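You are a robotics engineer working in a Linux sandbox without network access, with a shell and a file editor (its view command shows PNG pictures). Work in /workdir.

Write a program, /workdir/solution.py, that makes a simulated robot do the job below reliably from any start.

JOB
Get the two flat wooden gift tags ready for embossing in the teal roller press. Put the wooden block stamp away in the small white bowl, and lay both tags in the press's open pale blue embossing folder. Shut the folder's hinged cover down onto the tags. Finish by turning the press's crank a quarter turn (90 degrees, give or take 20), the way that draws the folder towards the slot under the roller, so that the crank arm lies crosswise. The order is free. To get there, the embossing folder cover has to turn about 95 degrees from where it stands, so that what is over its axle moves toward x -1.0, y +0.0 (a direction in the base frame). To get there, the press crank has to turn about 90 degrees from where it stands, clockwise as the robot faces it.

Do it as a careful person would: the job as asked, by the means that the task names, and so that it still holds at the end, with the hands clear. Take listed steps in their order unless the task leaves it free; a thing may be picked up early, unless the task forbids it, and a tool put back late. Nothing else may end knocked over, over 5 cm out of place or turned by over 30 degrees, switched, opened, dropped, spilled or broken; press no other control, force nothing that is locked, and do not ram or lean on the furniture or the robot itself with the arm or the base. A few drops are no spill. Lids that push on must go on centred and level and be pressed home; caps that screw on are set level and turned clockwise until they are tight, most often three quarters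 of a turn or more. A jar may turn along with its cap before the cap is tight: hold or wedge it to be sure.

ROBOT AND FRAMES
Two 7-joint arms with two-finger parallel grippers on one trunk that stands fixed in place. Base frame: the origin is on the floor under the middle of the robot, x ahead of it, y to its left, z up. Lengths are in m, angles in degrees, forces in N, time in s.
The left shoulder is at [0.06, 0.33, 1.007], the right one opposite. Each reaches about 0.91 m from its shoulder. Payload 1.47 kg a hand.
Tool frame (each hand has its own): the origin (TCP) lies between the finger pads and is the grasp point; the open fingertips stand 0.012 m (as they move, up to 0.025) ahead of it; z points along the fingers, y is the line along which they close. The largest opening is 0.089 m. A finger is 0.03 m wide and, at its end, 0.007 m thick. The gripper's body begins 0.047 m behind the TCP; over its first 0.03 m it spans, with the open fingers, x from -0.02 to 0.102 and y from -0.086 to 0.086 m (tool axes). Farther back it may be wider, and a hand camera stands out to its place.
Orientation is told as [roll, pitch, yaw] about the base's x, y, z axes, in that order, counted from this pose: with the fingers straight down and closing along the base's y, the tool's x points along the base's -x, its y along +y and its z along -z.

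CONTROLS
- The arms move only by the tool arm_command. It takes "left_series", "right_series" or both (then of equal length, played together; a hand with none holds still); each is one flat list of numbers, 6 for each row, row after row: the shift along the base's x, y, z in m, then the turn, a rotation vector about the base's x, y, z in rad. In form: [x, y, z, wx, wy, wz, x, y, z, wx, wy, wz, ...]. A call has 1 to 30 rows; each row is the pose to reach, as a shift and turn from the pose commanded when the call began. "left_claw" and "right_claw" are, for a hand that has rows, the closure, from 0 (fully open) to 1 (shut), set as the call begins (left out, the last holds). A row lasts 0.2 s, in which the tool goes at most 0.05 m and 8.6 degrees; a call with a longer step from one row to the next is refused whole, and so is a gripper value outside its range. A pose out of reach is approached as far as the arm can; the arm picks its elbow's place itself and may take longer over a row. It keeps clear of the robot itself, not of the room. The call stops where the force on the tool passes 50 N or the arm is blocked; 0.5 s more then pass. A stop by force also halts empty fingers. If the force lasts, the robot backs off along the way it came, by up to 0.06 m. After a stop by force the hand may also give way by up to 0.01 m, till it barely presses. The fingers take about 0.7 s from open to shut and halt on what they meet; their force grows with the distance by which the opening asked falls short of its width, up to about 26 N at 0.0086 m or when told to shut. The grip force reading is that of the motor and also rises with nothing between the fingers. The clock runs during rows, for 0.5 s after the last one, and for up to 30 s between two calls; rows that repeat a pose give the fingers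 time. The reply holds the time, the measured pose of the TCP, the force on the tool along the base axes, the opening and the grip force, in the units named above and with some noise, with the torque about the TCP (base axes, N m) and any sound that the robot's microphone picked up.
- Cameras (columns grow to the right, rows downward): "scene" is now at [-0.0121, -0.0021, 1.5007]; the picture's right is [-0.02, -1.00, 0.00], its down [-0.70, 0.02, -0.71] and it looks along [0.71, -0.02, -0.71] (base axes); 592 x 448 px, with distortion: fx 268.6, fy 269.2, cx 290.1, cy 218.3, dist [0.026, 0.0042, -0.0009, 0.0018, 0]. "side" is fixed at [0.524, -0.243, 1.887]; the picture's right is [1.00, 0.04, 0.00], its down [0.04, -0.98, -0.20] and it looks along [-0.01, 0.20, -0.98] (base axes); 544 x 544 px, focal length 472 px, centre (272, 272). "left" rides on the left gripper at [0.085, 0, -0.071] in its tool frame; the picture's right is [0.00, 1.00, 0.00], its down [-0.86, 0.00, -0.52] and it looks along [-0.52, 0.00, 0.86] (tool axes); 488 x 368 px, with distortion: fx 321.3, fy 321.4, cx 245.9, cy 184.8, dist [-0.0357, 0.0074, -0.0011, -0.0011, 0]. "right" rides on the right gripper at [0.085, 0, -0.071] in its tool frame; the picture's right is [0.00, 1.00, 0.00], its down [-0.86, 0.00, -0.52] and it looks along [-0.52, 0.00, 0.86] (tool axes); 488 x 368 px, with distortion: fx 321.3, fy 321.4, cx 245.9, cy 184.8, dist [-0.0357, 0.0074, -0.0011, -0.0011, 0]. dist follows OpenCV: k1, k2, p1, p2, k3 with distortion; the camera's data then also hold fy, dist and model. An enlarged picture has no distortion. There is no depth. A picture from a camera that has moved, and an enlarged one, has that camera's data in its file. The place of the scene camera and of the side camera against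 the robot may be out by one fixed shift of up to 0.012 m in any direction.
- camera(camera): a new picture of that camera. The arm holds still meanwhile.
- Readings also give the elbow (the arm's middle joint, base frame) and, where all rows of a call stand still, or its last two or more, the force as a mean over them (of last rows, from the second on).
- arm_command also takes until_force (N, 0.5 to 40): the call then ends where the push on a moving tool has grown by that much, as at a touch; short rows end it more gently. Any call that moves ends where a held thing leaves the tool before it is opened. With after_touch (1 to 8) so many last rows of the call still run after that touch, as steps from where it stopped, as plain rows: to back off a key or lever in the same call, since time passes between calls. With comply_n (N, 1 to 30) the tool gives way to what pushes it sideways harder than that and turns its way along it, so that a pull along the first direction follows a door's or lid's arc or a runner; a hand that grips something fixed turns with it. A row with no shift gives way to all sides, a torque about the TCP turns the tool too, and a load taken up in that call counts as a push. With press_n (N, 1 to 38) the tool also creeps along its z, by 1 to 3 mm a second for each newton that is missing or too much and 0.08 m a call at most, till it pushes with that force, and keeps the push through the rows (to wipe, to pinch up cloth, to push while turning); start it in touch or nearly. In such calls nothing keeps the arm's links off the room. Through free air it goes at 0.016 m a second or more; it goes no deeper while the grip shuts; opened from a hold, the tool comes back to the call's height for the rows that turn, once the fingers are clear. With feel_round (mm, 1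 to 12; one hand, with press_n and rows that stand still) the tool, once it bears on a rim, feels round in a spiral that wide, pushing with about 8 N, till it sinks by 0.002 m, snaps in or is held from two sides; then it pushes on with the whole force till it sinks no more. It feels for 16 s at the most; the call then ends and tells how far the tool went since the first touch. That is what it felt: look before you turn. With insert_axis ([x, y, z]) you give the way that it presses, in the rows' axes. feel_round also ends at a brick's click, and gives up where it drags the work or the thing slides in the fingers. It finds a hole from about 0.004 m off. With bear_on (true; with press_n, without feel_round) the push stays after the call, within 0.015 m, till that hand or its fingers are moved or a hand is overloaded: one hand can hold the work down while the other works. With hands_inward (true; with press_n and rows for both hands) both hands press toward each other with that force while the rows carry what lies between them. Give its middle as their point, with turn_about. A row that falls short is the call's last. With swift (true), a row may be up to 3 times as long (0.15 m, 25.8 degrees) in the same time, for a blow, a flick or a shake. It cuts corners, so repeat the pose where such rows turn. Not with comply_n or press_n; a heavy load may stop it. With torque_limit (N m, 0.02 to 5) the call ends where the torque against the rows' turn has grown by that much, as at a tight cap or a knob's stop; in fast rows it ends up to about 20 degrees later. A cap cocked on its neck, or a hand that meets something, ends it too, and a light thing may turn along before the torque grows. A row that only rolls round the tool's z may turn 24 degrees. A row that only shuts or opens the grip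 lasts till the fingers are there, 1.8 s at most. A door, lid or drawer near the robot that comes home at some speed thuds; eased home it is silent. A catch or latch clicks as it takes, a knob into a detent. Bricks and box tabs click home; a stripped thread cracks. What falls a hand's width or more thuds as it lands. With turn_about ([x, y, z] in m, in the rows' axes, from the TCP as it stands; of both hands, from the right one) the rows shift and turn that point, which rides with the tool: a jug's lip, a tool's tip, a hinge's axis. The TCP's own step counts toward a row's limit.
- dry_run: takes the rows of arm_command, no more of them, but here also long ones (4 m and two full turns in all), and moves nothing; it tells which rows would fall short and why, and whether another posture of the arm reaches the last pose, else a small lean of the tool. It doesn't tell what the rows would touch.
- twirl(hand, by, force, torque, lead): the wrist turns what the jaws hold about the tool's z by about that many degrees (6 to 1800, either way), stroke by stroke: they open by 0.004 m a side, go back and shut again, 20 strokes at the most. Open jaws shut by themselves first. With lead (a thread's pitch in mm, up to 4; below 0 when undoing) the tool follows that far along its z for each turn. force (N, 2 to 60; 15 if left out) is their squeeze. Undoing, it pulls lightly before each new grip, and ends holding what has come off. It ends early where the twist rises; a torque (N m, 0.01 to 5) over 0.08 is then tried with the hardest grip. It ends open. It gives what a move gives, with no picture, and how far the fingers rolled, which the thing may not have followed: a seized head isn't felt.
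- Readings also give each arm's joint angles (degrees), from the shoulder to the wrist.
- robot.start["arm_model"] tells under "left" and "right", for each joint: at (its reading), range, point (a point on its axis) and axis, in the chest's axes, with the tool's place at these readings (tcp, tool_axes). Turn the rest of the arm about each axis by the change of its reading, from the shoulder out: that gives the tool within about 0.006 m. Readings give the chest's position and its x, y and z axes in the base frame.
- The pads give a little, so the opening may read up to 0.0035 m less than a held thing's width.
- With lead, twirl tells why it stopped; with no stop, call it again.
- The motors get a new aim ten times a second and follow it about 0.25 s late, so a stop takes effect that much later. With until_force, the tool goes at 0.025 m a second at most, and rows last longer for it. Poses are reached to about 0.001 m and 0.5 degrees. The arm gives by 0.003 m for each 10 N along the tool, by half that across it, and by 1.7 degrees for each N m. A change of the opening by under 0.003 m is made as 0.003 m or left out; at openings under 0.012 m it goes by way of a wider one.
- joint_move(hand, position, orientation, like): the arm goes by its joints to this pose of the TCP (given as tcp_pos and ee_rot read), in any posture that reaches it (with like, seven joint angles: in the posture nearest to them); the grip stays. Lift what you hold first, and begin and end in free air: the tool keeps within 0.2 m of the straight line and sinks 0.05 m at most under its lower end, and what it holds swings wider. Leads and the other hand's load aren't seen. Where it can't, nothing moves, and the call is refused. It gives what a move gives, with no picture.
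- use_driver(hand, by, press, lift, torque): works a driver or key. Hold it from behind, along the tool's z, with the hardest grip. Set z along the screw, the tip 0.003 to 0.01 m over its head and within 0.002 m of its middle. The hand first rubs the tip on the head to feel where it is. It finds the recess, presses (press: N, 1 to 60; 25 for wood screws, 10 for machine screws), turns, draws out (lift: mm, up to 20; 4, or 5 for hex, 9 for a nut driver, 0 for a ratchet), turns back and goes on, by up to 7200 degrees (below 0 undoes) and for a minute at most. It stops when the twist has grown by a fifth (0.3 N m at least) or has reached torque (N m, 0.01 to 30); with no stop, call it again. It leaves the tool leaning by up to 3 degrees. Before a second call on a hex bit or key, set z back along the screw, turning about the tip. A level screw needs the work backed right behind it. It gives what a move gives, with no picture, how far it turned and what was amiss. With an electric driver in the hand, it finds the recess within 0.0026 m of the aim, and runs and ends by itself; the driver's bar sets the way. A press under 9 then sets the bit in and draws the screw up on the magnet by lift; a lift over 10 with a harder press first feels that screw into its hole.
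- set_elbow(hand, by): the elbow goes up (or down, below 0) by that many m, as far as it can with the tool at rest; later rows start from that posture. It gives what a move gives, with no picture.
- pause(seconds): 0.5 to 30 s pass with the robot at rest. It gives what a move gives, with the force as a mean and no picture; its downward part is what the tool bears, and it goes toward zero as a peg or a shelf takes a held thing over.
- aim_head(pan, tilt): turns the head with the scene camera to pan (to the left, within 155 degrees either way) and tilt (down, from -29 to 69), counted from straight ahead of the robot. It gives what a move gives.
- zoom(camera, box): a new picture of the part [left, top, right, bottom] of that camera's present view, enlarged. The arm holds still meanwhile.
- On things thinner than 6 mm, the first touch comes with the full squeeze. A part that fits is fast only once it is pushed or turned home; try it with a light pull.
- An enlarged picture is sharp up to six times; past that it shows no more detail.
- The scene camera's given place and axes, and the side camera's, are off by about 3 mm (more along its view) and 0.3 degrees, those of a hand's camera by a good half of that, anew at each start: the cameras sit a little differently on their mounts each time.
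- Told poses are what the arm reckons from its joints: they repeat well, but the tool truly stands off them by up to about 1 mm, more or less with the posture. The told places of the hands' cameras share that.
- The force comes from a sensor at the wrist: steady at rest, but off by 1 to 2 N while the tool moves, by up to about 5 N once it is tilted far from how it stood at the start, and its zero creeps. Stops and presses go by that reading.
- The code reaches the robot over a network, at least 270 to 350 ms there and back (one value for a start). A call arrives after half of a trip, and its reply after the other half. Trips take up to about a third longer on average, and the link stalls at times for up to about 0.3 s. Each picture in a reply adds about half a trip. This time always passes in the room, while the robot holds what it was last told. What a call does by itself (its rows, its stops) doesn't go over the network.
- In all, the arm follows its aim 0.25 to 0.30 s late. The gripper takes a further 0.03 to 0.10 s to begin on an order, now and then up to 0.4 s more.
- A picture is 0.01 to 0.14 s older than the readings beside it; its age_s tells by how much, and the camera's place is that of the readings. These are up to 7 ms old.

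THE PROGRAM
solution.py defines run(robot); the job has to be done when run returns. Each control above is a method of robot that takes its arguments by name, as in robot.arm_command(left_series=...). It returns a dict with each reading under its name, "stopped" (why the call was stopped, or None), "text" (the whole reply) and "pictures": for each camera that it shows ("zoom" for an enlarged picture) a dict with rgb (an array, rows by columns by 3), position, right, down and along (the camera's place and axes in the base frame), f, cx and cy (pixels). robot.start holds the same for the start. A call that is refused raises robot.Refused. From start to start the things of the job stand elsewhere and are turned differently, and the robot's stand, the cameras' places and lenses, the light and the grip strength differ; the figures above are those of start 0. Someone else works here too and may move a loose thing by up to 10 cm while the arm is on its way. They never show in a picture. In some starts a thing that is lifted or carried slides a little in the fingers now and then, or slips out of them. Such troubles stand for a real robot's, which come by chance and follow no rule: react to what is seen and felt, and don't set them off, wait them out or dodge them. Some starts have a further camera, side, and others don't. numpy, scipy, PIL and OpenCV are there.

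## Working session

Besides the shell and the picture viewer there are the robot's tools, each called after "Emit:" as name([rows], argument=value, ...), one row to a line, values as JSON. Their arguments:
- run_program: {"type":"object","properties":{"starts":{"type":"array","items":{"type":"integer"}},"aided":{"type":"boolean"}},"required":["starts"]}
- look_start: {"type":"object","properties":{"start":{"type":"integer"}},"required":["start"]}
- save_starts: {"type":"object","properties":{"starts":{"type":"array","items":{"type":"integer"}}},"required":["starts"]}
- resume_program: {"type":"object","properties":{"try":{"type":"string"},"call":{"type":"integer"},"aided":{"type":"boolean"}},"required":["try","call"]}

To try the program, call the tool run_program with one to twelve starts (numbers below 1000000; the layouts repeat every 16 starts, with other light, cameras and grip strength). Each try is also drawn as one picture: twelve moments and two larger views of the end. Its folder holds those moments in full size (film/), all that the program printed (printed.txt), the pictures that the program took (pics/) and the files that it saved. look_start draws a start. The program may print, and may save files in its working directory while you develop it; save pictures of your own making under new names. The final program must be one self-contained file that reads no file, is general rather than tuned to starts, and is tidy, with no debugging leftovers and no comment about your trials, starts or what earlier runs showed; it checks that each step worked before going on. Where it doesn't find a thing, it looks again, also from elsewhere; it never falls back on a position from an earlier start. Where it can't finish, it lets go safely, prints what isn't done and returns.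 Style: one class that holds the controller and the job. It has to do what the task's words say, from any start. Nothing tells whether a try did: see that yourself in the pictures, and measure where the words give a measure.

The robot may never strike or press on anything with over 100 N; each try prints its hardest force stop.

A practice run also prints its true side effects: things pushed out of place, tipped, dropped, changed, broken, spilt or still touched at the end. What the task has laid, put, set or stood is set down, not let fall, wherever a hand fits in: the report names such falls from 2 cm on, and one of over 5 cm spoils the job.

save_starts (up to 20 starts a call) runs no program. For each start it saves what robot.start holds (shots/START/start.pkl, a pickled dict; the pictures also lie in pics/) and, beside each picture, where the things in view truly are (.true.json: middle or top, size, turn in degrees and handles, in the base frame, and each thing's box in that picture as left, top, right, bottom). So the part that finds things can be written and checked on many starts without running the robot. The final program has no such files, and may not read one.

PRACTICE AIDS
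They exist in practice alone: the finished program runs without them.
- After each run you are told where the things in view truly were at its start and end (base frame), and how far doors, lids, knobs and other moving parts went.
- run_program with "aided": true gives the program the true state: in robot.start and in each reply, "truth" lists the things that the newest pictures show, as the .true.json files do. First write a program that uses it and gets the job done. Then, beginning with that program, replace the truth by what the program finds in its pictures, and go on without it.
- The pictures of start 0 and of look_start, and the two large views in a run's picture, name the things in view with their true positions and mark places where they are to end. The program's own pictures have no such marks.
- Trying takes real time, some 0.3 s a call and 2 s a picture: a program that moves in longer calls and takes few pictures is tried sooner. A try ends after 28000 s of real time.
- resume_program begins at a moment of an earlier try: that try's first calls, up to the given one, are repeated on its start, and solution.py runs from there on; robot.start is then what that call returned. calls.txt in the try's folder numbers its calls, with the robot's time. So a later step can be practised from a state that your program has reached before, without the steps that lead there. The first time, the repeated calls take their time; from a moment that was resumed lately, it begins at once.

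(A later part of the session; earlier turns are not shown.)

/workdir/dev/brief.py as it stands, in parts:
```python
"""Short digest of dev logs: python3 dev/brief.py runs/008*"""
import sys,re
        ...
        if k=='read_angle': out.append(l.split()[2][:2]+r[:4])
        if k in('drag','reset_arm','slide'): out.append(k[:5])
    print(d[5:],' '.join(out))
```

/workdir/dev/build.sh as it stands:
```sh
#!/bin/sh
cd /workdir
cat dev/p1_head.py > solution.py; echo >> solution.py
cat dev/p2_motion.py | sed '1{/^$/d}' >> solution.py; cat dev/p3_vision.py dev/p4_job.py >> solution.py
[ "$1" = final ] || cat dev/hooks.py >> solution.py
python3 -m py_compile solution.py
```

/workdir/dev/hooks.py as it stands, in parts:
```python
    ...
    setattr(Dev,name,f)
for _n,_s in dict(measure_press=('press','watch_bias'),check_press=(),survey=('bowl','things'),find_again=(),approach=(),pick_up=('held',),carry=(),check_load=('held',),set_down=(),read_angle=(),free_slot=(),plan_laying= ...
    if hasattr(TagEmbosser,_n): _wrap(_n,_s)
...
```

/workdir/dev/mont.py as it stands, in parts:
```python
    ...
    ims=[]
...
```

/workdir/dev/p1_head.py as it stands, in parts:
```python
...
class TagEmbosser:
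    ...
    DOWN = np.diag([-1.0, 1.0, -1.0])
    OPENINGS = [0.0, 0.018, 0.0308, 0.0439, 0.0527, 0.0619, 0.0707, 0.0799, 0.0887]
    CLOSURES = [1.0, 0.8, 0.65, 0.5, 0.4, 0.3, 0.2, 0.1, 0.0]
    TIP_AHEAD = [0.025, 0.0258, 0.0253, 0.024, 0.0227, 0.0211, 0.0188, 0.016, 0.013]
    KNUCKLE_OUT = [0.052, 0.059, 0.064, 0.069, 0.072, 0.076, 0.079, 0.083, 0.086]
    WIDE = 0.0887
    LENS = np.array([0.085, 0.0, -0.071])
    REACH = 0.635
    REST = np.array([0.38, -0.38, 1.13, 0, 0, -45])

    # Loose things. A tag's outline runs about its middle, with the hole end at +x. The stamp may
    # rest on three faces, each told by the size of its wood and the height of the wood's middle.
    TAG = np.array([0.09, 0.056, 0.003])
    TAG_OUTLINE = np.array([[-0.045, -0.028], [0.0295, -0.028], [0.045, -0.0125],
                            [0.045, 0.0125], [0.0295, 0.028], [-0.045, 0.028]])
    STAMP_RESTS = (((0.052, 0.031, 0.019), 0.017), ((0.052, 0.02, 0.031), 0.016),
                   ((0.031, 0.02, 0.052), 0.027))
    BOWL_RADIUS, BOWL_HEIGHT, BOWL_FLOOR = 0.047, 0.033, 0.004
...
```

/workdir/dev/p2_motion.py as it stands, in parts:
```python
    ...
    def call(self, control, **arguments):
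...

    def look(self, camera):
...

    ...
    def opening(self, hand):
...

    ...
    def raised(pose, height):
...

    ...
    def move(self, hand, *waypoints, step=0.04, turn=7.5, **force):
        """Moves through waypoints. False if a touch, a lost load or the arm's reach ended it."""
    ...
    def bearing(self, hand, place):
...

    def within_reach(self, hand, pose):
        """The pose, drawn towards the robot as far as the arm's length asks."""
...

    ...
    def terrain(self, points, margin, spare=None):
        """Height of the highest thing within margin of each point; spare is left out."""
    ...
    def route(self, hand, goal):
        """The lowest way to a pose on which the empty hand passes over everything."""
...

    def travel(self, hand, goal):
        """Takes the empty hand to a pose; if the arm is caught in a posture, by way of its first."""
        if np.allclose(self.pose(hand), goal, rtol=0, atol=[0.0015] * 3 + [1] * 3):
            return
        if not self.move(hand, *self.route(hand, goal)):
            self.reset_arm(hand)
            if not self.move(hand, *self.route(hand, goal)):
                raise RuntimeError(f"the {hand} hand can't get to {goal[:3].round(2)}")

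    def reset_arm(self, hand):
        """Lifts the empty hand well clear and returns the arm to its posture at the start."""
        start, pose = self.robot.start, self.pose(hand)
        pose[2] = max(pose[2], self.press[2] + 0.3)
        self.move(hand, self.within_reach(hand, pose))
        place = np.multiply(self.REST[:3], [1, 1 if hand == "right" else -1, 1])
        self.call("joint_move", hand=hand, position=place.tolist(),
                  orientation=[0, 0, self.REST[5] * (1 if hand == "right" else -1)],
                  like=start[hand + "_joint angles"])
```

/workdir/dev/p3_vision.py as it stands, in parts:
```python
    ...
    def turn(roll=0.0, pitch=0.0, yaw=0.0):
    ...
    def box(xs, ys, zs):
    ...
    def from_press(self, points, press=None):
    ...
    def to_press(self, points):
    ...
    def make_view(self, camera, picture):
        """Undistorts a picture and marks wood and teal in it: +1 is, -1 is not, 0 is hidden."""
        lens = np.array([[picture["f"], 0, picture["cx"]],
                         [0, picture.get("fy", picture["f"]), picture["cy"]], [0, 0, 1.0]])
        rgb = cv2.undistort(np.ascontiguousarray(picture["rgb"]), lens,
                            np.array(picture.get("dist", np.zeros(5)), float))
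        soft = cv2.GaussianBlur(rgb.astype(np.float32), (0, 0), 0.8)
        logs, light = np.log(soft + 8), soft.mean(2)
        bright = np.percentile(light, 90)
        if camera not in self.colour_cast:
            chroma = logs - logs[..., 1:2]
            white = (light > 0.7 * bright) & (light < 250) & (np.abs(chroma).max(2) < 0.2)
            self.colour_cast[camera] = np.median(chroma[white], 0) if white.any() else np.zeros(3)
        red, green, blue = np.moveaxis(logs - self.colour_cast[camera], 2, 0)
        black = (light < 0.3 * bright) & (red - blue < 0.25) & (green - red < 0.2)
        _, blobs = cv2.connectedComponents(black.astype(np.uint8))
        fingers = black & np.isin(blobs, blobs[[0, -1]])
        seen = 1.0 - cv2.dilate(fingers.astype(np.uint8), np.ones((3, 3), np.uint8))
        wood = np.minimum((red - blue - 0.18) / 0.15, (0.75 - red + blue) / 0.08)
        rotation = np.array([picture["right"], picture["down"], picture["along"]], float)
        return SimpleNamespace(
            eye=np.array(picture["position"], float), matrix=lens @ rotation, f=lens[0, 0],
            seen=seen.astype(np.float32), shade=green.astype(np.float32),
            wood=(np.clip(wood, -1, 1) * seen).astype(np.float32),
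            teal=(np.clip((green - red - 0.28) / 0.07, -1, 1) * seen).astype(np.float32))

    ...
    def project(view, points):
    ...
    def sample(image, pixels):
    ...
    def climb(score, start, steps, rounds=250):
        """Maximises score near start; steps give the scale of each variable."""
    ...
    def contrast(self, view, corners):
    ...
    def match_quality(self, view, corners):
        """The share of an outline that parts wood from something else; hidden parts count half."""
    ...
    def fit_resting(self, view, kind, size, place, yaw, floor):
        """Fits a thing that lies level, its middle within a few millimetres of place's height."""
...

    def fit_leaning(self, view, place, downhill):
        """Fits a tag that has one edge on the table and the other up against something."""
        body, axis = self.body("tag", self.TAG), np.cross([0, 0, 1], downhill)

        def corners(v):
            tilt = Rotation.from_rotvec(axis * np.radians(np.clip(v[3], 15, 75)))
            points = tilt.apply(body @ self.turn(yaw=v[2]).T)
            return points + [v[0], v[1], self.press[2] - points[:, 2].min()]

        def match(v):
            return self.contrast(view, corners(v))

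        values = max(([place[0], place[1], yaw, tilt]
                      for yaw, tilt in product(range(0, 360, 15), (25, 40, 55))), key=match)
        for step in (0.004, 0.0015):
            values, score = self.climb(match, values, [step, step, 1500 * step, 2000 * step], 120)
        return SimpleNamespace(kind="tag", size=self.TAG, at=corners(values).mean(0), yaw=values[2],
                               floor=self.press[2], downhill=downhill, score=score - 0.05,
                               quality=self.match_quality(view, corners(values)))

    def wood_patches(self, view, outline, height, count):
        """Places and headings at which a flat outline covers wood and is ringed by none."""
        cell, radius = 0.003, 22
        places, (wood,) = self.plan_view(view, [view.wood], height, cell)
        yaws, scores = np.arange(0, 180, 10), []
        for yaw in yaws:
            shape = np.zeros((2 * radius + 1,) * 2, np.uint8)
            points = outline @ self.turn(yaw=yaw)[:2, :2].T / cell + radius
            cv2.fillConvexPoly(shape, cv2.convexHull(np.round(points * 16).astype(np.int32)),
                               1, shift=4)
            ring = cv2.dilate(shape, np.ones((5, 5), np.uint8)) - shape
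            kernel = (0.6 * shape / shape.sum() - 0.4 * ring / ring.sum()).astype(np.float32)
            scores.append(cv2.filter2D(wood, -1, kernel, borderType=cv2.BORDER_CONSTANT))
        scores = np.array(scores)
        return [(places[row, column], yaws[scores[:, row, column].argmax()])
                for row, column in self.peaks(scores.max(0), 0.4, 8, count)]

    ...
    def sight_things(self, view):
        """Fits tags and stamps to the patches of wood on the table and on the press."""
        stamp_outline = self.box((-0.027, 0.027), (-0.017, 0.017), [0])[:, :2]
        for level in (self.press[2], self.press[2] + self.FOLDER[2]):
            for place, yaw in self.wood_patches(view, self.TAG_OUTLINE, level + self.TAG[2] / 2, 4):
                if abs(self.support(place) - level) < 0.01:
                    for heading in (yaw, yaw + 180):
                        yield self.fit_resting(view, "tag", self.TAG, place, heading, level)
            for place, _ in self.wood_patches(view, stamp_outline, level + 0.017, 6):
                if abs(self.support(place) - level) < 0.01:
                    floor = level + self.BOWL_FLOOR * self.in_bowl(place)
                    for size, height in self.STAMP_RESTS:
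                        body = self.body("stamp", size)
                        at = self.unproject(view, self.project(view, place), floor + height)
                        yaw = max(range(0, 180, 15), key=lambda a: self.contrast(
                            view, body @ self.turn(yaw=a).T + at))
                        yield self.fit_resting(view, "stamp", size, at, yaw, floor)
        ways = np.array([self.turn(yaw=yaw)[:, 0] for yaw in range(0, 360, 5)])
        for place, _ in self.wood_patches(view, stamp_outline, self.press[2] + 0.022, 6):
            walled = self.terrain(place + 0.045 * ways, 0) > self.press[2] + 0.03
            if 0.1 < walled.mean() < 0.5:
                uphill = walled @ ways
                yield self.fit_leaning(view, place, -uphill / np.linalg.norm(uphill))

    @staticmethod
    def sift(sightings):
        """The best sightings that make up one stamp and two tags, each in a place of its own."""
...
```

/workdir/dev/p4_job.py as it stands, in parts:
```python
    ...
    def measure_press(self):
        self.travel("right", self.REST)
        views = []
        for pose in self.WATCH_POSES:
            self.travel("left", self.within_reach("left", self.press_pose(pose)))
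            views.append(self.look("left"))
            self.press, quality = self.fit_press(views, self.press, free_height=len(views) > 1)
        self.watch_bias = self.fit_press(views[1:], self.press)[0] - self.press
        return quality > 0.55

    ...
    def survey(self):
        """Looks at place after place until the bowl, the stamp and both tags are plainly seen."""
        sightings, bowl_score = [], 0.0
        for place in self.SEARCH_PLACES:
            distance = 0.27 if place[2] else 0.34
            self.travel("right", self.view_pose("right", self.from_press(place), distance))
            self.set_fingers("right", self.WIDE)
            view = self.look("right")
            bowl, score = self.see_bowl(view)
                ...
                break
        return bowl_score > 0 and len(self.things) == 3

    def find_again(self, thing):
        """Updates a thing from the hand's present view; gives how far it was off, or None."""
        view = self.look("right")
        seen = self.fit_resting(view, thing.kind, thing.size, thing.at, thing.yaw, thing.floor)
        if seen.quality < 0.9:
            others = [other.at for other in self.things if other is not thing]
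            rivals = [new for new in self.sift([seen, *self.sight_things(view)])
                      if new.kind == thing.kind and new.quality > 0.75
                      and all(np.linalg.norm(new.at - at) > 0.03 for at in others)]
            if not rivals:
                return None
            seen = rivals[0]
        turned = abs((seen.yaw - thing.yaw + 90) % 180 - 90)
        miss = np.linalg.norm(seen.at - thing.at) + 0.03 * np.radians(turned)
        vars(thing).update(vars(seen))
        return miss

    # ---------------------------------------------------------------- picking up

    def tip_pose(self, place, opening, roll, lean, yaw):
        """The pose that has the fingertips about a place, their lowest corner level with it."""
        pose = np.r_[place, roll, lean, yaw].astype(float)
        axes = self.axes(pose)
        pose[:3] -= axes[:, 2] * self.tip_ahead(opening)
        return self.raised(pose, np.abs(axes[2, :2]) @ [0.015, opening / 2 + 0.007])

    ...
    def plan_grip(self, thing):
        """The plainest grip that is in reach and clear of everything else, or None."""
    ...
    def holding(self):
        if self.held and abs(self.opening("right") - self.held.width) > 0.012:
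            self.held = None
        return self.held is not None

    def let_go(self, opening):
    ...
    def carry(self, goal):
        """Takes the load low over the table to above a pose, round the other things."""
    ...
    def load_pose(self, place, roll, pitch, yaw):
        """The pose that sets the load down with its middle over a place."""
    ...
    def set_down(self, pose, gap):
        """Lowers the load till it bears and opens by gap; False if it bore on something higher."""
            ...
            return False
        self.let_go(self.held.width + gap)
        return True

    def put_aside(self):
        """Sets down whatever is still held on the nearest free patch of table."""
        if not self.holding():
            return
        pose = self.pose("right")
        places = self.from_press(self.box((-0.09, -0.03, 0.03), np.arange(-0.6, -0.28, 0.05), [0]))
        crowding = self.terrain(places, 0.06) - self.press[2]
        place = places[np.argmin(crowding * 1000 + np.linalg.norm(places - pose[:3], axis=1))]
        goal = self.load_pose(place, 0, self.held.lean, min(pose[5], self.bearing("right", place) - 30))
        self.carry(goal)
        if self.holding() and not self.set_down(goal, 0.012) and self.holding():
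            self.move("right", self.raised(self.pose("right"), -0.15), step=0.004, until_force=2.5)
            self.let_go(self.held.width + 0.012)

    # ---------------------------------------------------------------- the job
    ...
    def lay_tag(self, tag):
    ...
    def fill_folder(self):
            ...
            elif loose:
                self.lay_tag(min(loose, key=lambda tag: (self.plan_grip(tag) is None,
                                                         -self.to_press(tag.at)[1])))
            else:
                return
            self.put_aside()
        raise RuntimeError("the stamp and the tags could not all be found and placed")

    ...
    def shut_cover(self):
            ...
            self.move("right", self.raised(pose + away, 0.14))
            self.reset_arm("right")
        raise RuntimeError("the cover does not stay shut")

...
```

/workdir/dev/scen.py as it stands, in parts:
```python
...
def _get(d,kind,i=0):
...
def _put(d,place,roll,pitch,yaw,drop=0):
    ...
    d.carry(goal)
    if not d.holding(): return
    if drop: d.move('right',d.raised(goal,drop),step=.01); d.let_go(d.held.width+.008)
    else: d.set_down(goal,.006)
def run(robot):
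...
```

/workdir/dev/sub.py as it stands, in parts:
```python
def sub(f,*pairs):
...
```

View /workdir/pics/v.png

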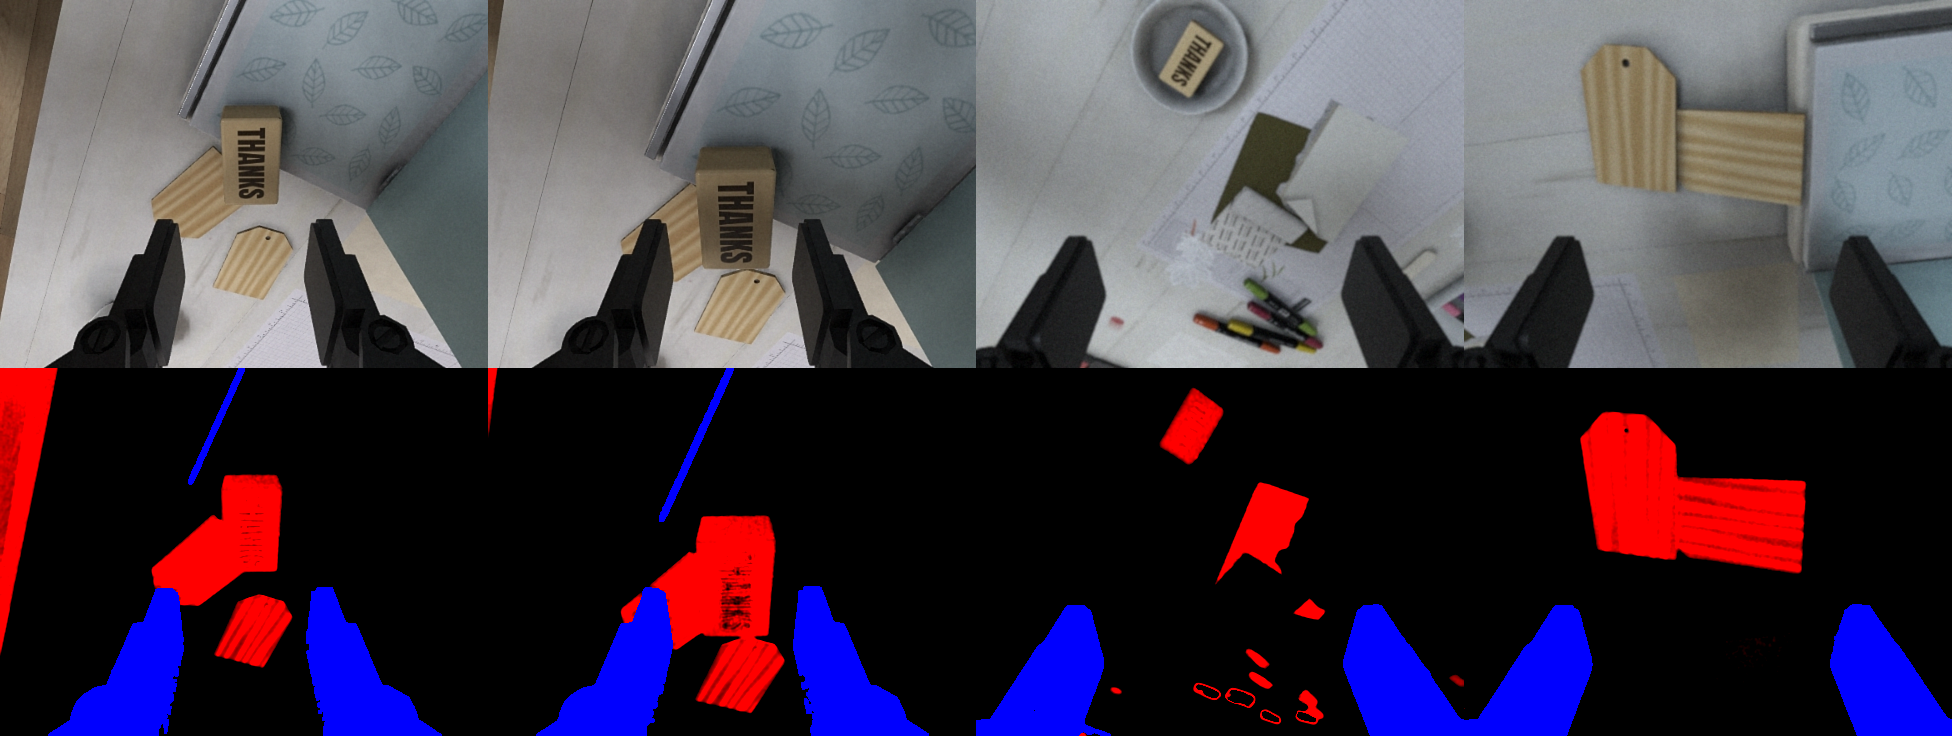

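```bash
cd /workdir; for s in 8 12; do grep '^    #' runs/011_start$s/log.txt | grep ' r n' | sed 's/F \[[^]]*\] //; s/op [0-9.]* //' | cut -c1-110 | awk -F'J \\[' '{split($2,a,","); if (a[1]>75 && !f) {f=1; for(i=NR-5;i<NR;i++) print L[i]; c=4} L[NR]=$0; if(c>0){print; c--}}'; echo; done; cat dev/chroma.py; python3 dev/mont.py 4 400 runs/011_start12/v3[0-3].pkl runs/011_start12/v2[5-7].pkl runs/011_start12/v69.pkl
```

```text
    #40 78.6 r n1 [0.6748, -0.0598, 0.9023] [23.8, -0.1, -89.9] J [69, 42, -53, 95, 35, 38, -84] 
    #41 83.9 r n22 [0.6736, -0.0608, 0.8433] [24.4, 0.3, -89.9] J [65, 45, -47, 97, 38, 30, -86] STOP
    #42 85.7 r n3 [0.6736, -0.0609, 0.8433] [24.4, 0.3, -89.9] J [65, 45, -47, 97, 38, 30, -86] 
    #43 87.5 r n4 [0.6732, -0.0606, 0.8733] [24.4, 0.3, -89.9] J [67, 43, -49, 97, 35, 33, -84] 
    #44 91.9 r n15 [0.3799, -0.3798, 1.1299] [0.1, -0.2, -45.1] J [63, -47, -41, 114, -30, 103, -109] 
    #50 104.4 r n14 [0.6308, -0.0247, 0.9824] [-0.2, 0.3, -18.2] J [175, -57, -105, 57, -54, 96, -111] 
    #51 106.4 r n3 [0.6311, -0.0255, 0.9822] [-0.3, 0.2, -18.2] J [175, -57, -105, 57, -54, 96, -111] 
    #53 110.4 r n8 [0.6136, -0.2491, 1.0062] [0.0, 14.7, -35.5] J [140, -55, -95, 70, -41, 102, -111] 
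    #55 114.5 r n7 [0.6305, -0.4445, 1.0047] [0.3, 15.2, -54.9] J [127, -57, -98, 60, -43, 104, -113] 

    #41 83.4 r n1 [0.622, 0.0814, 0.8658] [24.0, 0.2, -90.2] J [74, 49, -47, 86, 27, 39, -63] 
    #42 86.2 r n10 [0.6221, 0.0816, 0.8438] [24.0, 0.2, -90.2] J [73, 50, -45, 86, 28, 37, -63] STOP
    #43 87.9 r n3 [0.6221, 0.0815, 0.8438] [24.0, 0.2, -89.7] J [73, 50, -45, 87, 28, 36, -64] 
    #44 89.5 r n4 [0.6219, 0.0815, 0.8736] [24.0, 0.2, -89.7] J [74, 48, -46, 86, 26, 40, -63] 
    #45 94.4 r n17 [0.3802, -0.3804, 1.1292] [0.3, -0.4, -45.2] J [67, -50, -42, 114, -32, 104, -106] 
    #51 106.3 r n14 [0.5804, 0.0253, 0.9817] [0.0, 0.2, -12.1] J [175, -58, -98, 65, -58, 96, -107] 
    #52 108.2 r n3 [0.5804, 0.0251, 0.9819] [-0.1, 0.2, -12.1] J [175, -58, -98, 65, -58, 96, -107] 
    #54 111.9 r n8 [0.5647, -0.1966, 1.0039] [0.3, 14.7, -28.7] J [136, -58, -86, 83, -44, 101, -106] 
    #56 115.5 r n7 [0.5827, -0.3923, 1.0033] [0.0, 15.2, -50.5] J [116, -58, -86, 81, -44, 102, -106] 

import sys,pickle,glob,json
src=open('dev/p1_head.py').read()+open('dev/p3_vision.py').read().replace("eye=np.array(picture","rb=red-blue,rg=red-green,eye=np.array(picture")
exec(src)
np.set_printoptions(precision=2,suppress=True,linewidth=200)
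def stats(e,v,c,yaw,hx,hy,z):
    P=e.box(np.linspace(-hx,hx,15),np.linspace(-hy,hy,15),[0])@e.turn(yaw=yaw).T+[c[0],c[1],z]
    px=e.project(v,P); ok=e.sample(v.seen,px)>.99
    if ok.mean()<.9: return None
    rb=e.sample(v.rb,px)[ok]; rg=e.sample(v.rg,px)[ok]
    return np.r_[np.percentile(rb,[10,50,90]),np.median(rg)]
for run,ids in (('007_start0',(4,5,13,14,15,26,27,28)),('007_start3',range(4,30,2))):
  for i in ids:
    d=pickle.load(open(f'runs/{run}/v{i:02d}.pkl','rb'))
    if d['camera']!='right': continue
    e=TagEmbosser(); e.colour_cast=d['st']['colour_cast']; v=e.make_view(d['camera'],d); P=d['st']['press']
    o=f'{run} {i}'
    for t in d['truth']:
        if t['name'][:4] in('wood','plyw'):
            r=stats(e,v,t['centre'],t['yaw'],t['size'][0]*.4,t['size'][1]*.4,t['foot_top_z'][1])
            if r is not None: o+=f" {t['name'][:4]}{r}"
    for n,c,z in (('table',(-.03,-.23),.76),('floor',(-.25,-.4),.76),('fold',(-.045,-.175),.806),('cream',(.14,-.24),.76)):
        r=stats(e,v,P[:2]+c,0,.01,.01,z)
        if r is not None: o+=f" {n}{r[[1,3]]}"
    print(o)
```

View /workdir/pics/v.png

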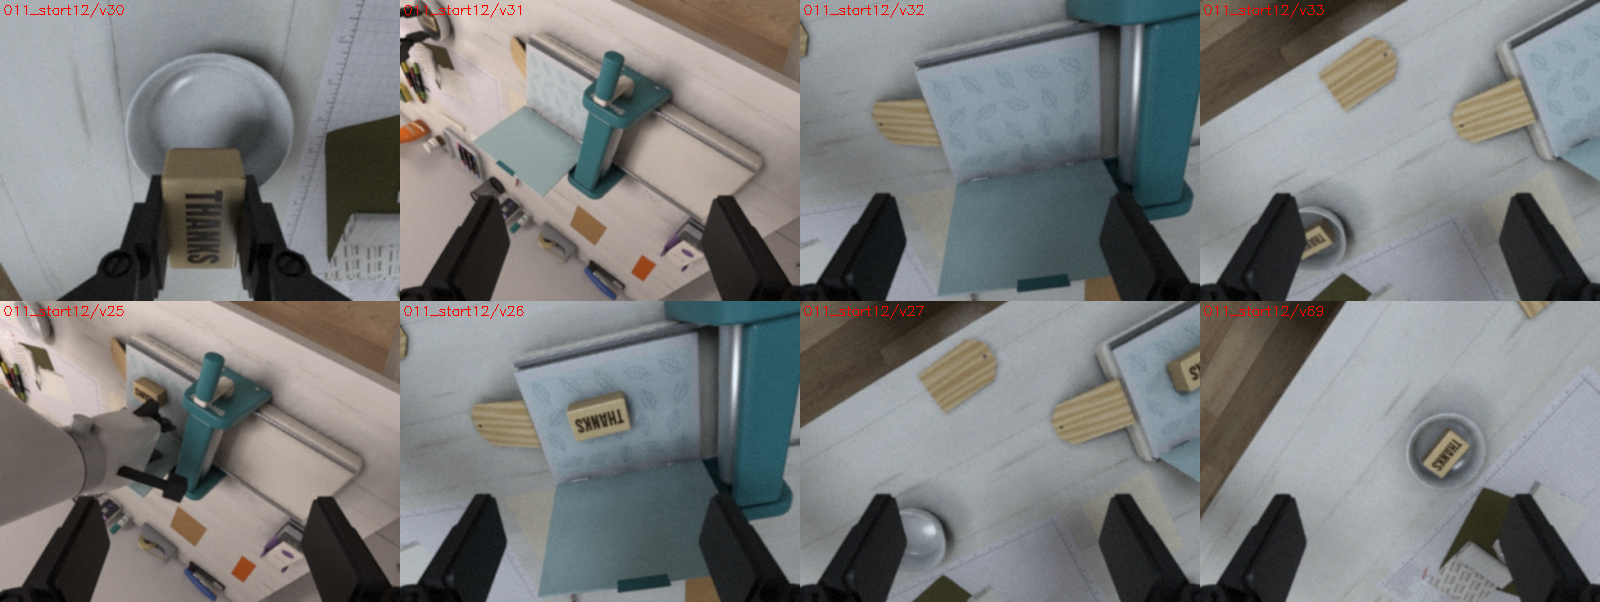

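```bash
cd /workdir; cat > dev/chroma2.py <<'E'
import sys,pickle,glob
src=open('dev/p1_head.py').read()+open('dev/p3_vision.py').read().replace("eye=np.array(picture","rb=red-blue,rg=red-green,eye=np.array(picture")
exec(src)
np.set_printoptions(precision=2,suppress=True,linewidth=200)
def stats(e,v,c,yaw,hx,hy,z):
    P=e.box(np.linspace(-hx,hx,15),np.linspace(-hy,hy,15),[0])@e.turn(yaw=yaw).T+[c[0],c[1],z]
    px=e.project(v,P); ok=e.sample(v.seen,px)>.99
    if ok.mean()<.95: return None
    return np.c_[e.sample(v.rb,px)[ok],e.sample(v.rg,px)[ok]]
for run in sorted(glob.glob('runs/008*'))+['runs/007_start3','runs/011_start12']:
  A={}
  for f in sorted(glob.glob(run+'/v*.pkl'))[:40]:
    d=pickle.load(open(f,'rb'))
    if d['camera']!='right' or d['st']['held'] is not None: continue
    e=TagEmbosser(); e.colour_cast=d['st']['colour_cast']; v=e.make_view(d['camera'],d); P=d['st']['press']
    for t in d['truth']:
        if t['name'][:4] in('wood','plyw'):
            r=stats(e,v,t['centre'],t['yaw'],t['size'][0]*.4,t['size'][1]*.4,t['foot_top_z'][1])
            if r is not None and np.median(r[:,0])>.25: A.setdefault(t['name'][:4],[]).append(r)
    r=stats(e,v,P[:2]+[.137,-.57],0,.006,.012,.762)
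    if r is not None and np.median(r[:,0])>.25: A.setdefault('olive',[]).append(r)
  print(run[5:],*[f"{k} rb{np.percentile(np.vstack(a)[:,0],[5,50,95])} rg{np.percentile(np.vstack(a)[:,1],[2,10,50,95])}" for k,a in sorted(A.items())])
E
python3 dev/chroma2.py
cat > dev/t_sight.py <<'E'
import sys,pickle
exec(open('solution.py').read().split('# ======== dev hooks')[0])
np.set_printoptions(precision=3,suppress=True,linewidth=200)
def load(f):
    d=pickle.load(open(f,'rb')); e=TagEmbosser(SimpleNamespace(start=pickle.load(open('shots/0/start.pkl','rb')))); vars(e).update(d['st']); return e,e.make_view(d['camera'],d),d
if __name__=='__main__':
  for f in sys.argv[1:]:
    e,v,d=load(f)
    print(f,[(t['name'][:4],t['centre'],t['yaw'],t['tilt']) for t in d['truth'] or [] if t['name'][:4] in('wood','plyw')])
    for t in sorted(e.sight_things(v),key=lambda t:-t.quality-t.score)[:6]: print('  ',t.kind,t.at,round(t.yaw),'q%.2f s%.2f'%(t.quality,t.score),t.downhill)
E
python3 dev/t_sight.py runs/011_start12/v27.pkl runs/011_start12/v33.pkl runs/011_start12/v42.pkl  runs/011_start12/v43.pkl; for h in l r; do cat runs/008*/log.txt runs/010*/log.txt | grep " $h n" | sed 's/.*J \[//; s/\].*//' | awk -F, '{for(i=1;i<=7;i++){if(NR==1||$i<m[i])m[i]=$i; if(NR==1||$i>M[i])M[i]=$i}} END{for(i=1;i<=7;i++)printf "%d..%d ",m[i],M[i]; print ""}'; done
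```

```text
008_start0 olive rb[0.35 0.39 0.45] rg[0.02 0.03 0.04 0.06] plyw rb[0.3  0.39 0.49] rg[0.09 0.1  0.13 0.17] wood rb[-0.12  0.34  0.49] rg[-0.1  -0.03  0.1   0.17]
008_start1 olive rb[0.34 0.4  0.41] rg[0.03 0.04 0.04 0.05] plyw rb[0.31 0.39 0.49] rg[0.09 0.1  0.13 0.17] wood rb[0.28 0.34 0.46] rg[0.08 0.1  0.11 0.16]
008_start11 olive rb[0.48 0.5  0.52] rg[0.07 0.07 0.08 0.09] plyw rb[0.29 0.39 0.5 ] rg[0.08 0.1  0.13 0.18] wood rb[0.28 0.36 0.48] rg[0.09 0.1  0.12 0.18]
008_start12 olive rb[0.39 0.43 0.49] rg[0.02 0.04 0.05 0.08] plyw rb[0.32 0.4  0.5 ] rg[0.09 0.11 0.14 0.18] wood rb[0.32 0.37 0.44] rg[0.1  0.11 0.12 0.16]
008_start2 olive rb[0.36 0.43 0.49] rg[0.03 0.04 0.05 0.08] plyw rb[0.3  0.4  0.51] rg[0.08 0.1  0.14 0.18] wood rb[0.25 0.36 0.53] rg[0.06 0.09 0.12 0.2 ]
008_start8 olive rb[0.39 0.41 0.42] rg[0.03 0.04 0.04 0.06] plyw rb[0.29 0.38 0.49] rg[0.09 0.1  0.13 0.17] wood rb[0.25 0.34 0.45] rg[0.06 0.09 0.11 0.16]
007_start3 olive rb[0.37 0.4  0.46] rg[0.02 0.03 0.04 0.05] plyw rb[0.31 0.39 0.49] rg[0.09 0.1  0.13 0.17] wood rb[0.29 0.35 0.45] rg[0.06 0.09 0.11 0.16]
011_start12 olive rb[0.37 0.43 0.47] rg[0.02 0.03 0.05 0.07] plyw rb[0.07 0.38 0.48] rg[0.   0.1  0.13 0.17] wood rb[0.31 0.35 0.42] rg[0.09 0.1  0.11 0.15]
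runs/011_start12/v27.pkl [('wood', [0.595, 0.02, 0.819], -87.0, 0), ('plyw', [0.601, -0.094, 0.779], -90.0, 23), ('plyw', [0.483, -0.207, 0.761], 95.0, 0)]
   tag [ 0.483 -0.208  0.759] 95 q0.99 s0.76 None
   tag [ 0.483 -0.209  0.759] 275 q0.72 s0.55 None
   tag [ 0.599 -0.087  0.787] 92 q0.74 s0.44 [-0. -1. -0.]
   stamp [ 0.487 -0.231  0.775] 5 q0.67 s0.51 None
   stamp [ 0.488 -0.235  0.774] 5 q0.65 s0.47 None
   tag [ 0.604 -0.092  0.759] 265 q0.64 s0.46 None
runs/011_start12/v33.pkl [('wood', [0.642, -0.378, 0.777], -88.0, 0), ('plyw', [0.601, -0.094, 0.779], -90.0, 23), ('plyw', [0.483, -0.207, 0.761], 95.0, 0)]
   tag [ 0.483 -0.208  0.759] 95 q0.99 s0.76 None
   tag [ 0.483 -0.208  0.759] 275 q0.72 s0.54 None
   stamp [ 0.643 -0.378  0.779] 94 q0.78 s0.47 None
   stamp [ 0.487 -0.231  0.775] 5 q0.68 s0.51 None
   tag [ 0.599 -0.087  0.787] 92 q0.72 s0.44 [-0. -1. -0.]
   stamp [ 0.488 -0.235  0.774] 185 q0.65 s0.47 None
runs/011_start12/v42.pkl [('wood', [0.642, -0.378, 0.777], -88.0, 0), ('plyw', [0.601, -0.094, 0.779], -90.0, 23), ('plyw', [0.483, -0.207, 0.761], 95.0, 0)]
   tag [ 0.484 -0.207  0.759] 95 q1.00 s0.88 None
   stamp [ 0.472 -0.193  0.774] 96 q0.81 s0.47 None
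   tag [ 0.484 -0.207  0.759] 275 q0.67 s0.57 None
   tag [ 0.484 -0.207  0.759] 275 q0.67 s0.57 None
   stamp [ 0.477 -0.175  0.785] 96 q0.49 s0.43 None
   tag [ 0.502 -0.225  0.759] 5 q0.49 s0.35 None
runs/011_start12/v43.pkl [('wood', [0.642, -0.378, 0.777], -88.0, 0), ('plyw', [0.602, -0.094, 0.779], -91.0, 23), ('plyw', [0.579, -0.149, 0.766], 170.0, 9)]
   tag [ 0.584 -0.071  0.794] 106 q0.85 s0.40 [-0. -1. -0.]
   tag [ 0.581 -0.146  0.761] 175 q0.69 s0.46 None
   stamp [ 0.556 -0.127  0.777] -7 q0.62 s0.40 None
   tag [ 0.602 -0.135  0.761] 75 q0.58 s0.38 None
   tag [ 0.602 -0.132  0.761] 256 q0.58 s0.34 None
   tag [ 0.583 -0.145  0.761] 351 q0.54 s0.38 None
20..67 -47..79 -30..-1 21..146 -27..26 43..120 -175..-129 
-175..148 -69..68 -112..152 36..140 -44..60 -29..105 -175..16 
```

```bash
cd /workdir; python3 - <<'E'
import sys; sys.path.insert(0,'dev')
from sub import sub
sub('dev/p1_head.py',
('''    REST = np.array([0.38, -0.38, 1.13, 0, 0, -45])
''','''    REST = {"right": [0.56, -0.36, 1.1, 0, 0, -45], "left": [0.56, 0.3, 1.1, 0, 0, 20]}
    REST_JOINTS = [35, 15, -30, 80, 10, 90, -140]
'''))
s=open('dev/p2_motion.py').read()
a=s.index('    def travel(')
s=s[:a]+'''    def travel(self, hand, goal):
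        """Takes the empty hand to a pose, by way of its rest if the arm winds itself up."""
        if np.allclose(self.pose(hand), goal, rtol=0, atol=[0.0015] * 3 + [1] * 3):
            return
        arrived = self.move(hand, *self.route(hand, goal))
        if not arrived or abs(self.state[hand + "_joint angles"][0]) > 105:
            self.rest(hand)
            if not self.move(hand, *self.route(hand, goal)):
                raise RuntimeError(f"the {hand} hand can't get to {goal[:3].round(2)}")

    def rest(self, hand):
        """Lifts the empty hand well clear and puts the arm in a posture with room to all sides."""
        pose = self.pose(hand)
        if pose[2] < self.press[2] + 0.29:
            pose[2] = self.press[2] + 0.3
            self.move(hand, self.within_reach(hand, pose))
        self.call("joint_move", hand=hand, position=self.REST[hand][:3],
                  orientation=self.REST[hand][3:], like=self.REST_JOINTS)
'''
open('dev/p2_motion.py','w').write(s)
sub('dev/p4_job.py',
('self.travel("right", self.REST)','self.rest("right")'),
('self.reset_arm("right")','self.rest("right")'))
sub('dev/hooks.py',('reset_arm=()','rest=()'))
sub('dev/brief.py',("'reset_arm'","'rest'"))

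sub('dev/p3_vision.py',
('''        wood = np.minimum((red - blue - 0.18) / 0.15, (0.75 - red + blue) / 0.08)
''','''        warmth = red - blue
        wood = np.min([(warmth - 0.18) / 0.15, (0.75 - warmth) / 0.08,
                       (red - green - 0.3 * warmth + 0.05) / 0.025], axis=0)
'''))
s=open('dev/p3_vision.py').read()
a=s.index('    def fit_leaning('); b=s.index('    def wood_patches(')
s=s[:a]+'''    def fit_leaning(self, view, place, yaw, downhill):
        """Fits a tag that has one edge on the table and the other up against something."""
        body = self.body("tag", self.TAG)

        def corners(v):
            points = Rotation.from_rotvec([-v[4], v[3], 0]).apply(body @ self.turn(yaw=v[2]).T)
            return points + [v[0], v[1], self.press[2] - points[:, 2].min()]

        def match(v):
            return self.contrast(view, corners(v))

        def refine(values):
            for step in (0.006, 0.002):
                values, score = self.climb(match, values, step * np.array([1, 1, 1500, 30, 30]), 150)
            return score, values

        score, values = max((refine([*place[:2], heading, *downhill[:2] * slope])
                             for heading, slope in product((yaw, yaw + 180), (0.4, 0.8))),
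                            key=lambda fit: fit[0])
        points, slope = corners(values), np.hypot(*values[3:])
        propped = slope > 0.2 and (self.terrain(points, 0.01) > self.press[2] + 0.03).any()
        return SimpleNamespace(kind="tag", size=self.TAG, at=points.mean(0), yaw=values[2],
                               floor=self.press[2], downhill=np.r_[values[3:], 0] / slope,
                               score=score - 0.05, quality=propped * self.match_quality(view, points))

'''+s[b:]
open('dev/p3_vision.py','w').write(s)
sub('dev/p3_vision.py',
('''        for place, _ in self.wood_patches(view, stamp_outline, self.press[2] + 0.022, 6):
            walled = self.terrain(place + 0.045 * ways, 0) > self.press[2] + 0.03
            if 0.1 < walled.mean() < 0.5:
                uphill = walled @ ways
                yield self.fit_leaning(view, place, -uphill / np.linalg.norm(uphill))
''','''        for place, yaw in self.wood_patches(view, 0.85 * self.TAG_OUTLINE, self.press[2] + 0.02, 4):
            walled = self.terrain(place + 0.055 * ways, 0) > self.press[2] + 0.03
            if 0.05 < walled.mean() < 0.55:
                uphill = walled @ ways
                yield self.fit_leaning(view, place, yaw, -uphill / np.linalg.norm(uphill))
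'''))
s=open('dev/p4_job.py').read()
a=s.index('    def find_again('); b=s.index('    # ---------------------------------------------------------------- picking up')
s=s[:a]+'''    def find_again(self, thing):
        """Updates a thing from the hand's present view; gives how far it was off, or None."""
        view = self.look("right")
        if thing.downhill is None:
            seen = self.fit_resting(view, thing.kind, thing.size, thing.at, thing.yaw, thing.floor)
        else:
            seen = self.fit_leaning(view, thing.at, thing.yaw, thing.downhill)
        if seen.quality < 0.9:
            others = [other.at for other in self.things if other is not thing]
            rivals = [new for new in self.sift([seen, *self.sight_things(view)])
                      if new.kind == thing.kind and new.quality > 0.78
                      and all(np.linalg.norm(new.at - at) > 0.03 for at in others)]
            in_place = np.linalg.norm(seen.at - thing.at) < 0.007 and seen.quality > 0.55
            if rivals:
                seen = rivals[0]
            elif in_place and thing.quality > 0.8:
                seen.quality = thing.quality
            else:
                return None
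        turned = abs((seen.yaw - thing.yaw + 90) % 180 - 90)
        miss = np.linalg.norm(seen.at - thing.at) + 0.03 * np.radians(turned)
        vars(thing).update(vars(seen), quality=max(seen.quality, thing.quality))
        return miss

'''+s[b:]
s=s.replace('''            if rivals:
                seen = rivals[0]
            elif in_place and thing.quality > 0.8:
                seen.quality = thing.quality
            else:
                return None
''','''            if rivals:
                seen = rivals[0]
            elif not (in_place and thing.quality > 0.8):
                return None
''')
open('dev/p4_job.py','w').write(s)
sub('dev/p4_job.py',
('''        return bowl_score > 0 and len(self.things) == 3
''','''        return bowl_score > 0 and any(thing.kind == "stamp" for thing in self.things)
'''),
('''        """Looks at place after place until the bowl, the stamp and both tags are plainly seen."""
''','''        """Looks about until all things are plainly seen; False without the bowl or the stamp."""
'''),
('''        if self.held and abs(self.opening("right") - self.held.width) > 0.012:
            self.held = None
        return self.held is not None
''','''        return self.held is not None and self.opening("right") > 0.008
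'''),
('''        self.let_go(self.held.width + gap)
''','''        self.let_go(self.opening("right") + gap)
'''),
('''        """Sets down whatever is still held on the nearest free patch of table."""
        if not self.holding():
            return
        pose = self.pose("right")
        places = self.from_press(self.box((-0.09, -0.03, 0.03), np.arange(-0.6, -0.28, 0.05), [0]))
        crowding = self.terrain(places, 0.06) - self.press[2]
        place = places[np.argmin(crowding * 1000 + np.linalg.norm(places - pose[:3], axis=1))]
        goal = self.load_pose(place, 0, self.held.lean, min(pose[5], self.bearing("right", place) - 30))
        self.carry(goal)
        if self.holding() and not self.set_down(goal, 0.012) and self.holding():
            self.move("right", self.raised(self.pose("right"), -0.15), step=0.004, until_force=2.5)
            self.let_go(self.held.width + 0.012)
''','''        """Sets down whatever is still held on the nearest free patch of table, and opens."""
        if self.holding():
            pose = self.pose("right")
            places = self.from_press(self.box((-0.09, -0.03, 0.03), np.arange(-0.6, -0.3, 0.04), [0]))
            crowding = self.terrain(places, 0.06) - self.press[2]
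            place = places[np.argmin(crowding * 1000 + np.linalg.norm(places - pose[:3], axis=1))]
            yaw = min(pose[5], self.bearing("right", place) - 30)
            goal = self.load_pose(place, 0, self.held.lean, yaw)
            if self.carry(goal):
                self.set_down(goal, 0.012)
        if self.holding():
            self.move("right", self.raised(self.pose("right"), -0.15), step=0.004, until_force=2.5)
        if self.held:
            self.let_go(self.held.width + 0.012)
'''),
('''                self.lay_tag(min(loose, key=lambda tag: (self.plan_grip(tag) is None,
                                                         -self.to_press(tag.at)[1])))
            else:
                return
''','''                self.lay_tag(min(loose, key=lambda tag: (
                    tag.quality < 0.8, self.plan_grip(tag) is None, -self.to_press(tag.at)[1])))
            elif len(tags) == 2:
                return
'''))
E
dev/build.sh; time python3 dev/t_sight.py runs/011_start12/v27.pkl runs/011_start12/v33.pkl runs/011_start12/v32.pkl  runs/011_start12/v43.pkl runs/011_start12/v53.pkl runs/011_start12/v39.pkl runs/011_start2/v13.pkl| cut -c1-200 | awk '/^runs/{n=0} n++<4'; cat dev/tv2.py
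```

```text
runs/011_start12/v27.pkl [('wood', [0.595, 0.02, 0.819], -87.0, 0), ('plyw', [0.601, -0.094, 0.779], -90.0, 23), ('plyw', [0.483, -0.207, 0.761], 95.0, 0)]
   tag [ 0.483 -0.208  0.759] 95 q0.99 s0.76 None
   tag [ 0.6   -0.104  0.775] 270 q1.00 s0.63 [-0.133 -0.991  0.   ]
   tag [ 0.483 -0.209  0.759] 275 q0.72 s0.55 None
runs/011_start12/v33.pkl [('wood', [0.642, -0.378, 0.777], -88.0, 0), ('plyw', [0.601, -0.094, 0.779], -90.0, 23), ('plyw', [0.483, -0.207, 0.761], 95.0, 0)]
   tag [ 0.483 -0.208  0.759] 95 q0.99 s0.76 None
   tag [ 0.6   -0.104  0.775] 270 q1.00 s0.63 [-0.115 -0.993  0.   ]
   tag [ 0.483 -0.208  0.759] 275 q0.72 s0.54 None
runs/011_start12/v32.pkl [('wood', [0.642, -0.378, 0.777], -88.0, 0), ('plyw', [0.601, -0.094, 0.779], -90.0, 23), ('plyw', [0.483, -0.207, 0.761], 95.0, 0)]
   tag [ 0.6   -0.105  0.774] 271 q1.00 s0.72 [ 0.007 -1.     0.   ]
   stamp [0.993 0.123 0.774] 89 q0.62 s0.44 None
   stamp [ 0.604 -0.082  0.775] -2 q0.57 s0.46 None
runs/011_start12/v43.pkl [('wood', [0.642, -0.378, 0.777], -88.0, 0), ('plyw', [0.602, -0.094, 0.779], -91.0, 23), ('plyw', [0.579, -0.149, 0.766], 170.0, 9)]
   tag [ 0.581 -0.146  0.761] 175 q0.69 s0.46 None
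   tag [ 0.608 -0.096  0.775] -15 q0.71 s0.38 [ 0.28 -0.96  0.  ]
   stamp [ 0.556 -0.127  0.777] -7 q0.62 s0.40 None
runs/011_start12/v53.pkl [('wood', [0.642, -0.378, 0.777], -88.0, 0), ('plyw', [0.602, -0.094, 0.779], -91.0, 23), ('plyw', [0.579, -0.149, 0.766], 170.0, 9)]
   tag [ 0.58  -0.15   0.761] 170 q0.79 s0.63 None
   tag [ 0.601 -0.103  0.776] 269 q0.79 s0.60 [ 0.008 -1.     0.   ]
   stamp [ 0.607 -0.066  0.777] -3 q0.62 s0.49 None
runs/011_start12/v39.pkl [('wood', [0.642, -0.378, 0.777], -88.0, 0), ('plyw', [0.601, -0.094, 0.779], -90.0, 23), ('plyw', [0.483, -0.207, 0.761], 95.0, 0)]
   stamp [ 0.643 -0.378  0.779] 92 q1.00 s0.66 None
   stamp [ 0.642 -0.377  0.789] 1 q0.50 s0.36 None
   stamp [ 0.643 -0.378  0.778] 75 q0.49 s0.33 None
runs/011_start2/v13.pkl [('wood', [0.681, -0.094, 0.819], -62.0, 0), ('plyw', [0.754, -0.22, 0.761], 98.0, 0), ('plyw', [0.677, -0.177, 0.761], -110.0, 0)]
   tag [ 0.754 -0.222  0.762] 98 q0.93 s0.69 None
   tag [ 0.754 -0.222  0.762] 98 q0.92 s0.69 None
   stamp [ 0.68  -0.093  0.823] 118 q0.74 s0.61 None
import sys,time,pickle,json,glob
src=open('dev/p1_head.py').read()+open('dev/p3_vision.py').read()
exec(src)
np.set_printoptions(precision=1,suppress=True,linewidth=200)
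for s in (1,2,3,4,8,9,11,12):
    T=[t for f in glob.glob(f'shots/{s}/pics/*.true.json') for t in json.load(open(f))['things']]
    g=lambda n:[t for t in T if t['name']==n]
    D=[pickle.load(open(f'runs/006_start{s}/v0{i}.pkl','rb')) for i in range(1,7)]
    P=D[0]['st']['press']
    e=TagEmbosser(); e.colour_cast=D[0]['st']['colour_cast']; e.cover=95; e.crank=0; e.bowl=None
    V=[e.make_view(d['camera'],d) for d in D]; e.press=P
    out='%d'%s
    for v in V[3:]:
        t0=time.time(); S=list(e.sight_things(v))
        out+='\n  %.1fs n%d '%(time.time()-t0,len(S))
        for t in e.sift(S):
            b=min(g('plywood gift tag' if t.kind=='tag' else 'wood block stamp'),key=lambda u:np.linalg.norm(u['centre']-t.at))
            out+=' |%s%s %s %.0f q%.2f s%.2f'%(t.kind[0],'' if t.kind=='tag' else t.size[2],(t.at-b['centre'])[:2]*1000,(t.yaw-b['yaw']+90)%180-90,t.quality,t.score)
    print(out)
real	0m5.092s
user	0m5.133s
sys	0m0.100s
```

```bash
cd /workdir; sed -i "s#open('dev/p3_vision.py').read()#open('dev/p2_motion.py').read()+open('dev/p3_vision.py').read()#; s/e=TagEmbosser();/e=TagEmbosser.__new__(TagEmbosser); e.things=[];/" dev/tv2.py; python3 dev/tv2.py | cut -c1-150
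cat > dev/scen1.py <<'E'
def SCEN(d):
    px,py=round(d.press[0],2),round(d.press[1],2)
    if (px,py)==(.61,.15):
        _get(d,'tag',0); _put(d,[-.01,-.217,.046],0,0,-90)
        _get(d,'stamp'); _put(d,[.027,-.07,.046],28,0,-90)
    if (px,py)==(.66,.1):
        _get(d,'tag',0); _put(d,[-.01,-.268,.0],0,0,-20); 
        _get(d,'stamp'); _put(d,[.027,-.16,.046],28,0,-90)
    if (px,py)==(.61,.1):
        _get(d,'stamp'); _put(d,[-.04,-.25,0],62,0,-90,drop=.02)
        _get(d,'stamp'); _put(d,[-.04,-.25,0],62,0,-90,drop=.02)
E
sed -i 's/^    if not d.holding(): return$/    if not d.holding(): return d.put_aside()/; s/^    else: d.set_down(goal,.006)$/    else: d.set_down(goal,.008)\n    d.put_aside()/' dev/scen.py; dev/build.sh; cat dev/scen.py dev/scen1.py >> solution.py
```

```text
1
  0.6s n26  |t [-0.2  0.2] -0 q1.00 s0.81 |t [0.4 0.1] 0 q1.00 s0.74
  0.5s n19  |s0.019 [-1.6 -0.1] -0 q1.00 s0.87 |t [ 0.7 -1.2] 0 q1.00 s0.74
  0.6s n26  |s0.019 [ -86.6 -355.4] -7 q0.70 s0.43
2
  0.7s n26  |t [-1.3 -1.8] 0 q1.00 s0.79 |t [-1.2 -2.1] -0 q1.00 s0.74
  0.7s n25  |s0.019 [-2.5 -2.4] -0 q1.00 s0.86 |t [-0.7 -3.1] 0 q0.98 s0.79 |t [-0.2 -3.8] -0 q0.92 s0.62
  0.5s n23  |t [-0.7 -1.7] -0 q1.00 s0.77 |t [-0.4 -1.7] -1 q0.75 s0.47
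3
  0.6s n26  |t [ 0.3 -0.3] 0 q1.00 s0.75 |t [ 0.6 -0.5] 0 q1.00 s0.71
  0.7s n24  |s0.019 [-4.6  0.6] -0 q0.99 s0.79 |t [-0.7 -0.9] -0 q1.00 s0.74 |t [-0.3 -0.3] 0 q0.73 s0.37
  0.6s n26 
4
  0.7s n26  |t [-0.3 -1.1] -0 q1.00 s0.73
  0.6s n21  |s0.019 [-2.  -0.3] 0 q1.00 s0.87 |t [ 0.7 -0.7] -0 q1.00 s0.76
  0.5s n23 
8
  0.6s n26  |t [-3.1 -2.3] -0 q1.00 s0.72 |t [-2.9 -2.4] 1 q0.91 s0.66
  0.3s n10  |s0.019 [-4.1 -2.6] -0 q1.00 s0.87 |t [-2.1 -4. ] -0 q0.77 s0.41
  0.6s n26 
9
  0.7s n26  |t [-1.1  1.6] -0 q1.00 s0.80 |t [-1.   2.4] 1 q1.00 s0.74
  0.4s n15  |s0.019 [-3.9  1.1] 0 q1.00 s0.86 |t [6.4 8. ] 0 q0.71 s0.50
  0.1s n0 
11
  0.7s n26  |t [1.4 0. ] 0 q0.99 s0.78 |t [0.9 0.2] 0 q1.00 s0.74
  0.7s n22  |s0.019 [-0.4  1. ] -0 q1.00 s0.85 |t [2.1 1.2] 0 q1.00 s0.71 |t [1.4 1.9] 1 q0.78 s0.43
  0.4s n15 
12
  0.7s n26  |t [ 0.1 -1.1] 0 q1.00 s0.74 |t [-0.1 -1.6] -0 q1.00 s0.69
  0.5s n19  |s0.019 [-0.6 -0.9] -1 q1.00 s0.84 |t [ 0.4 -1.8] -1 q1.00 s0.71
  0.1s n0 
```

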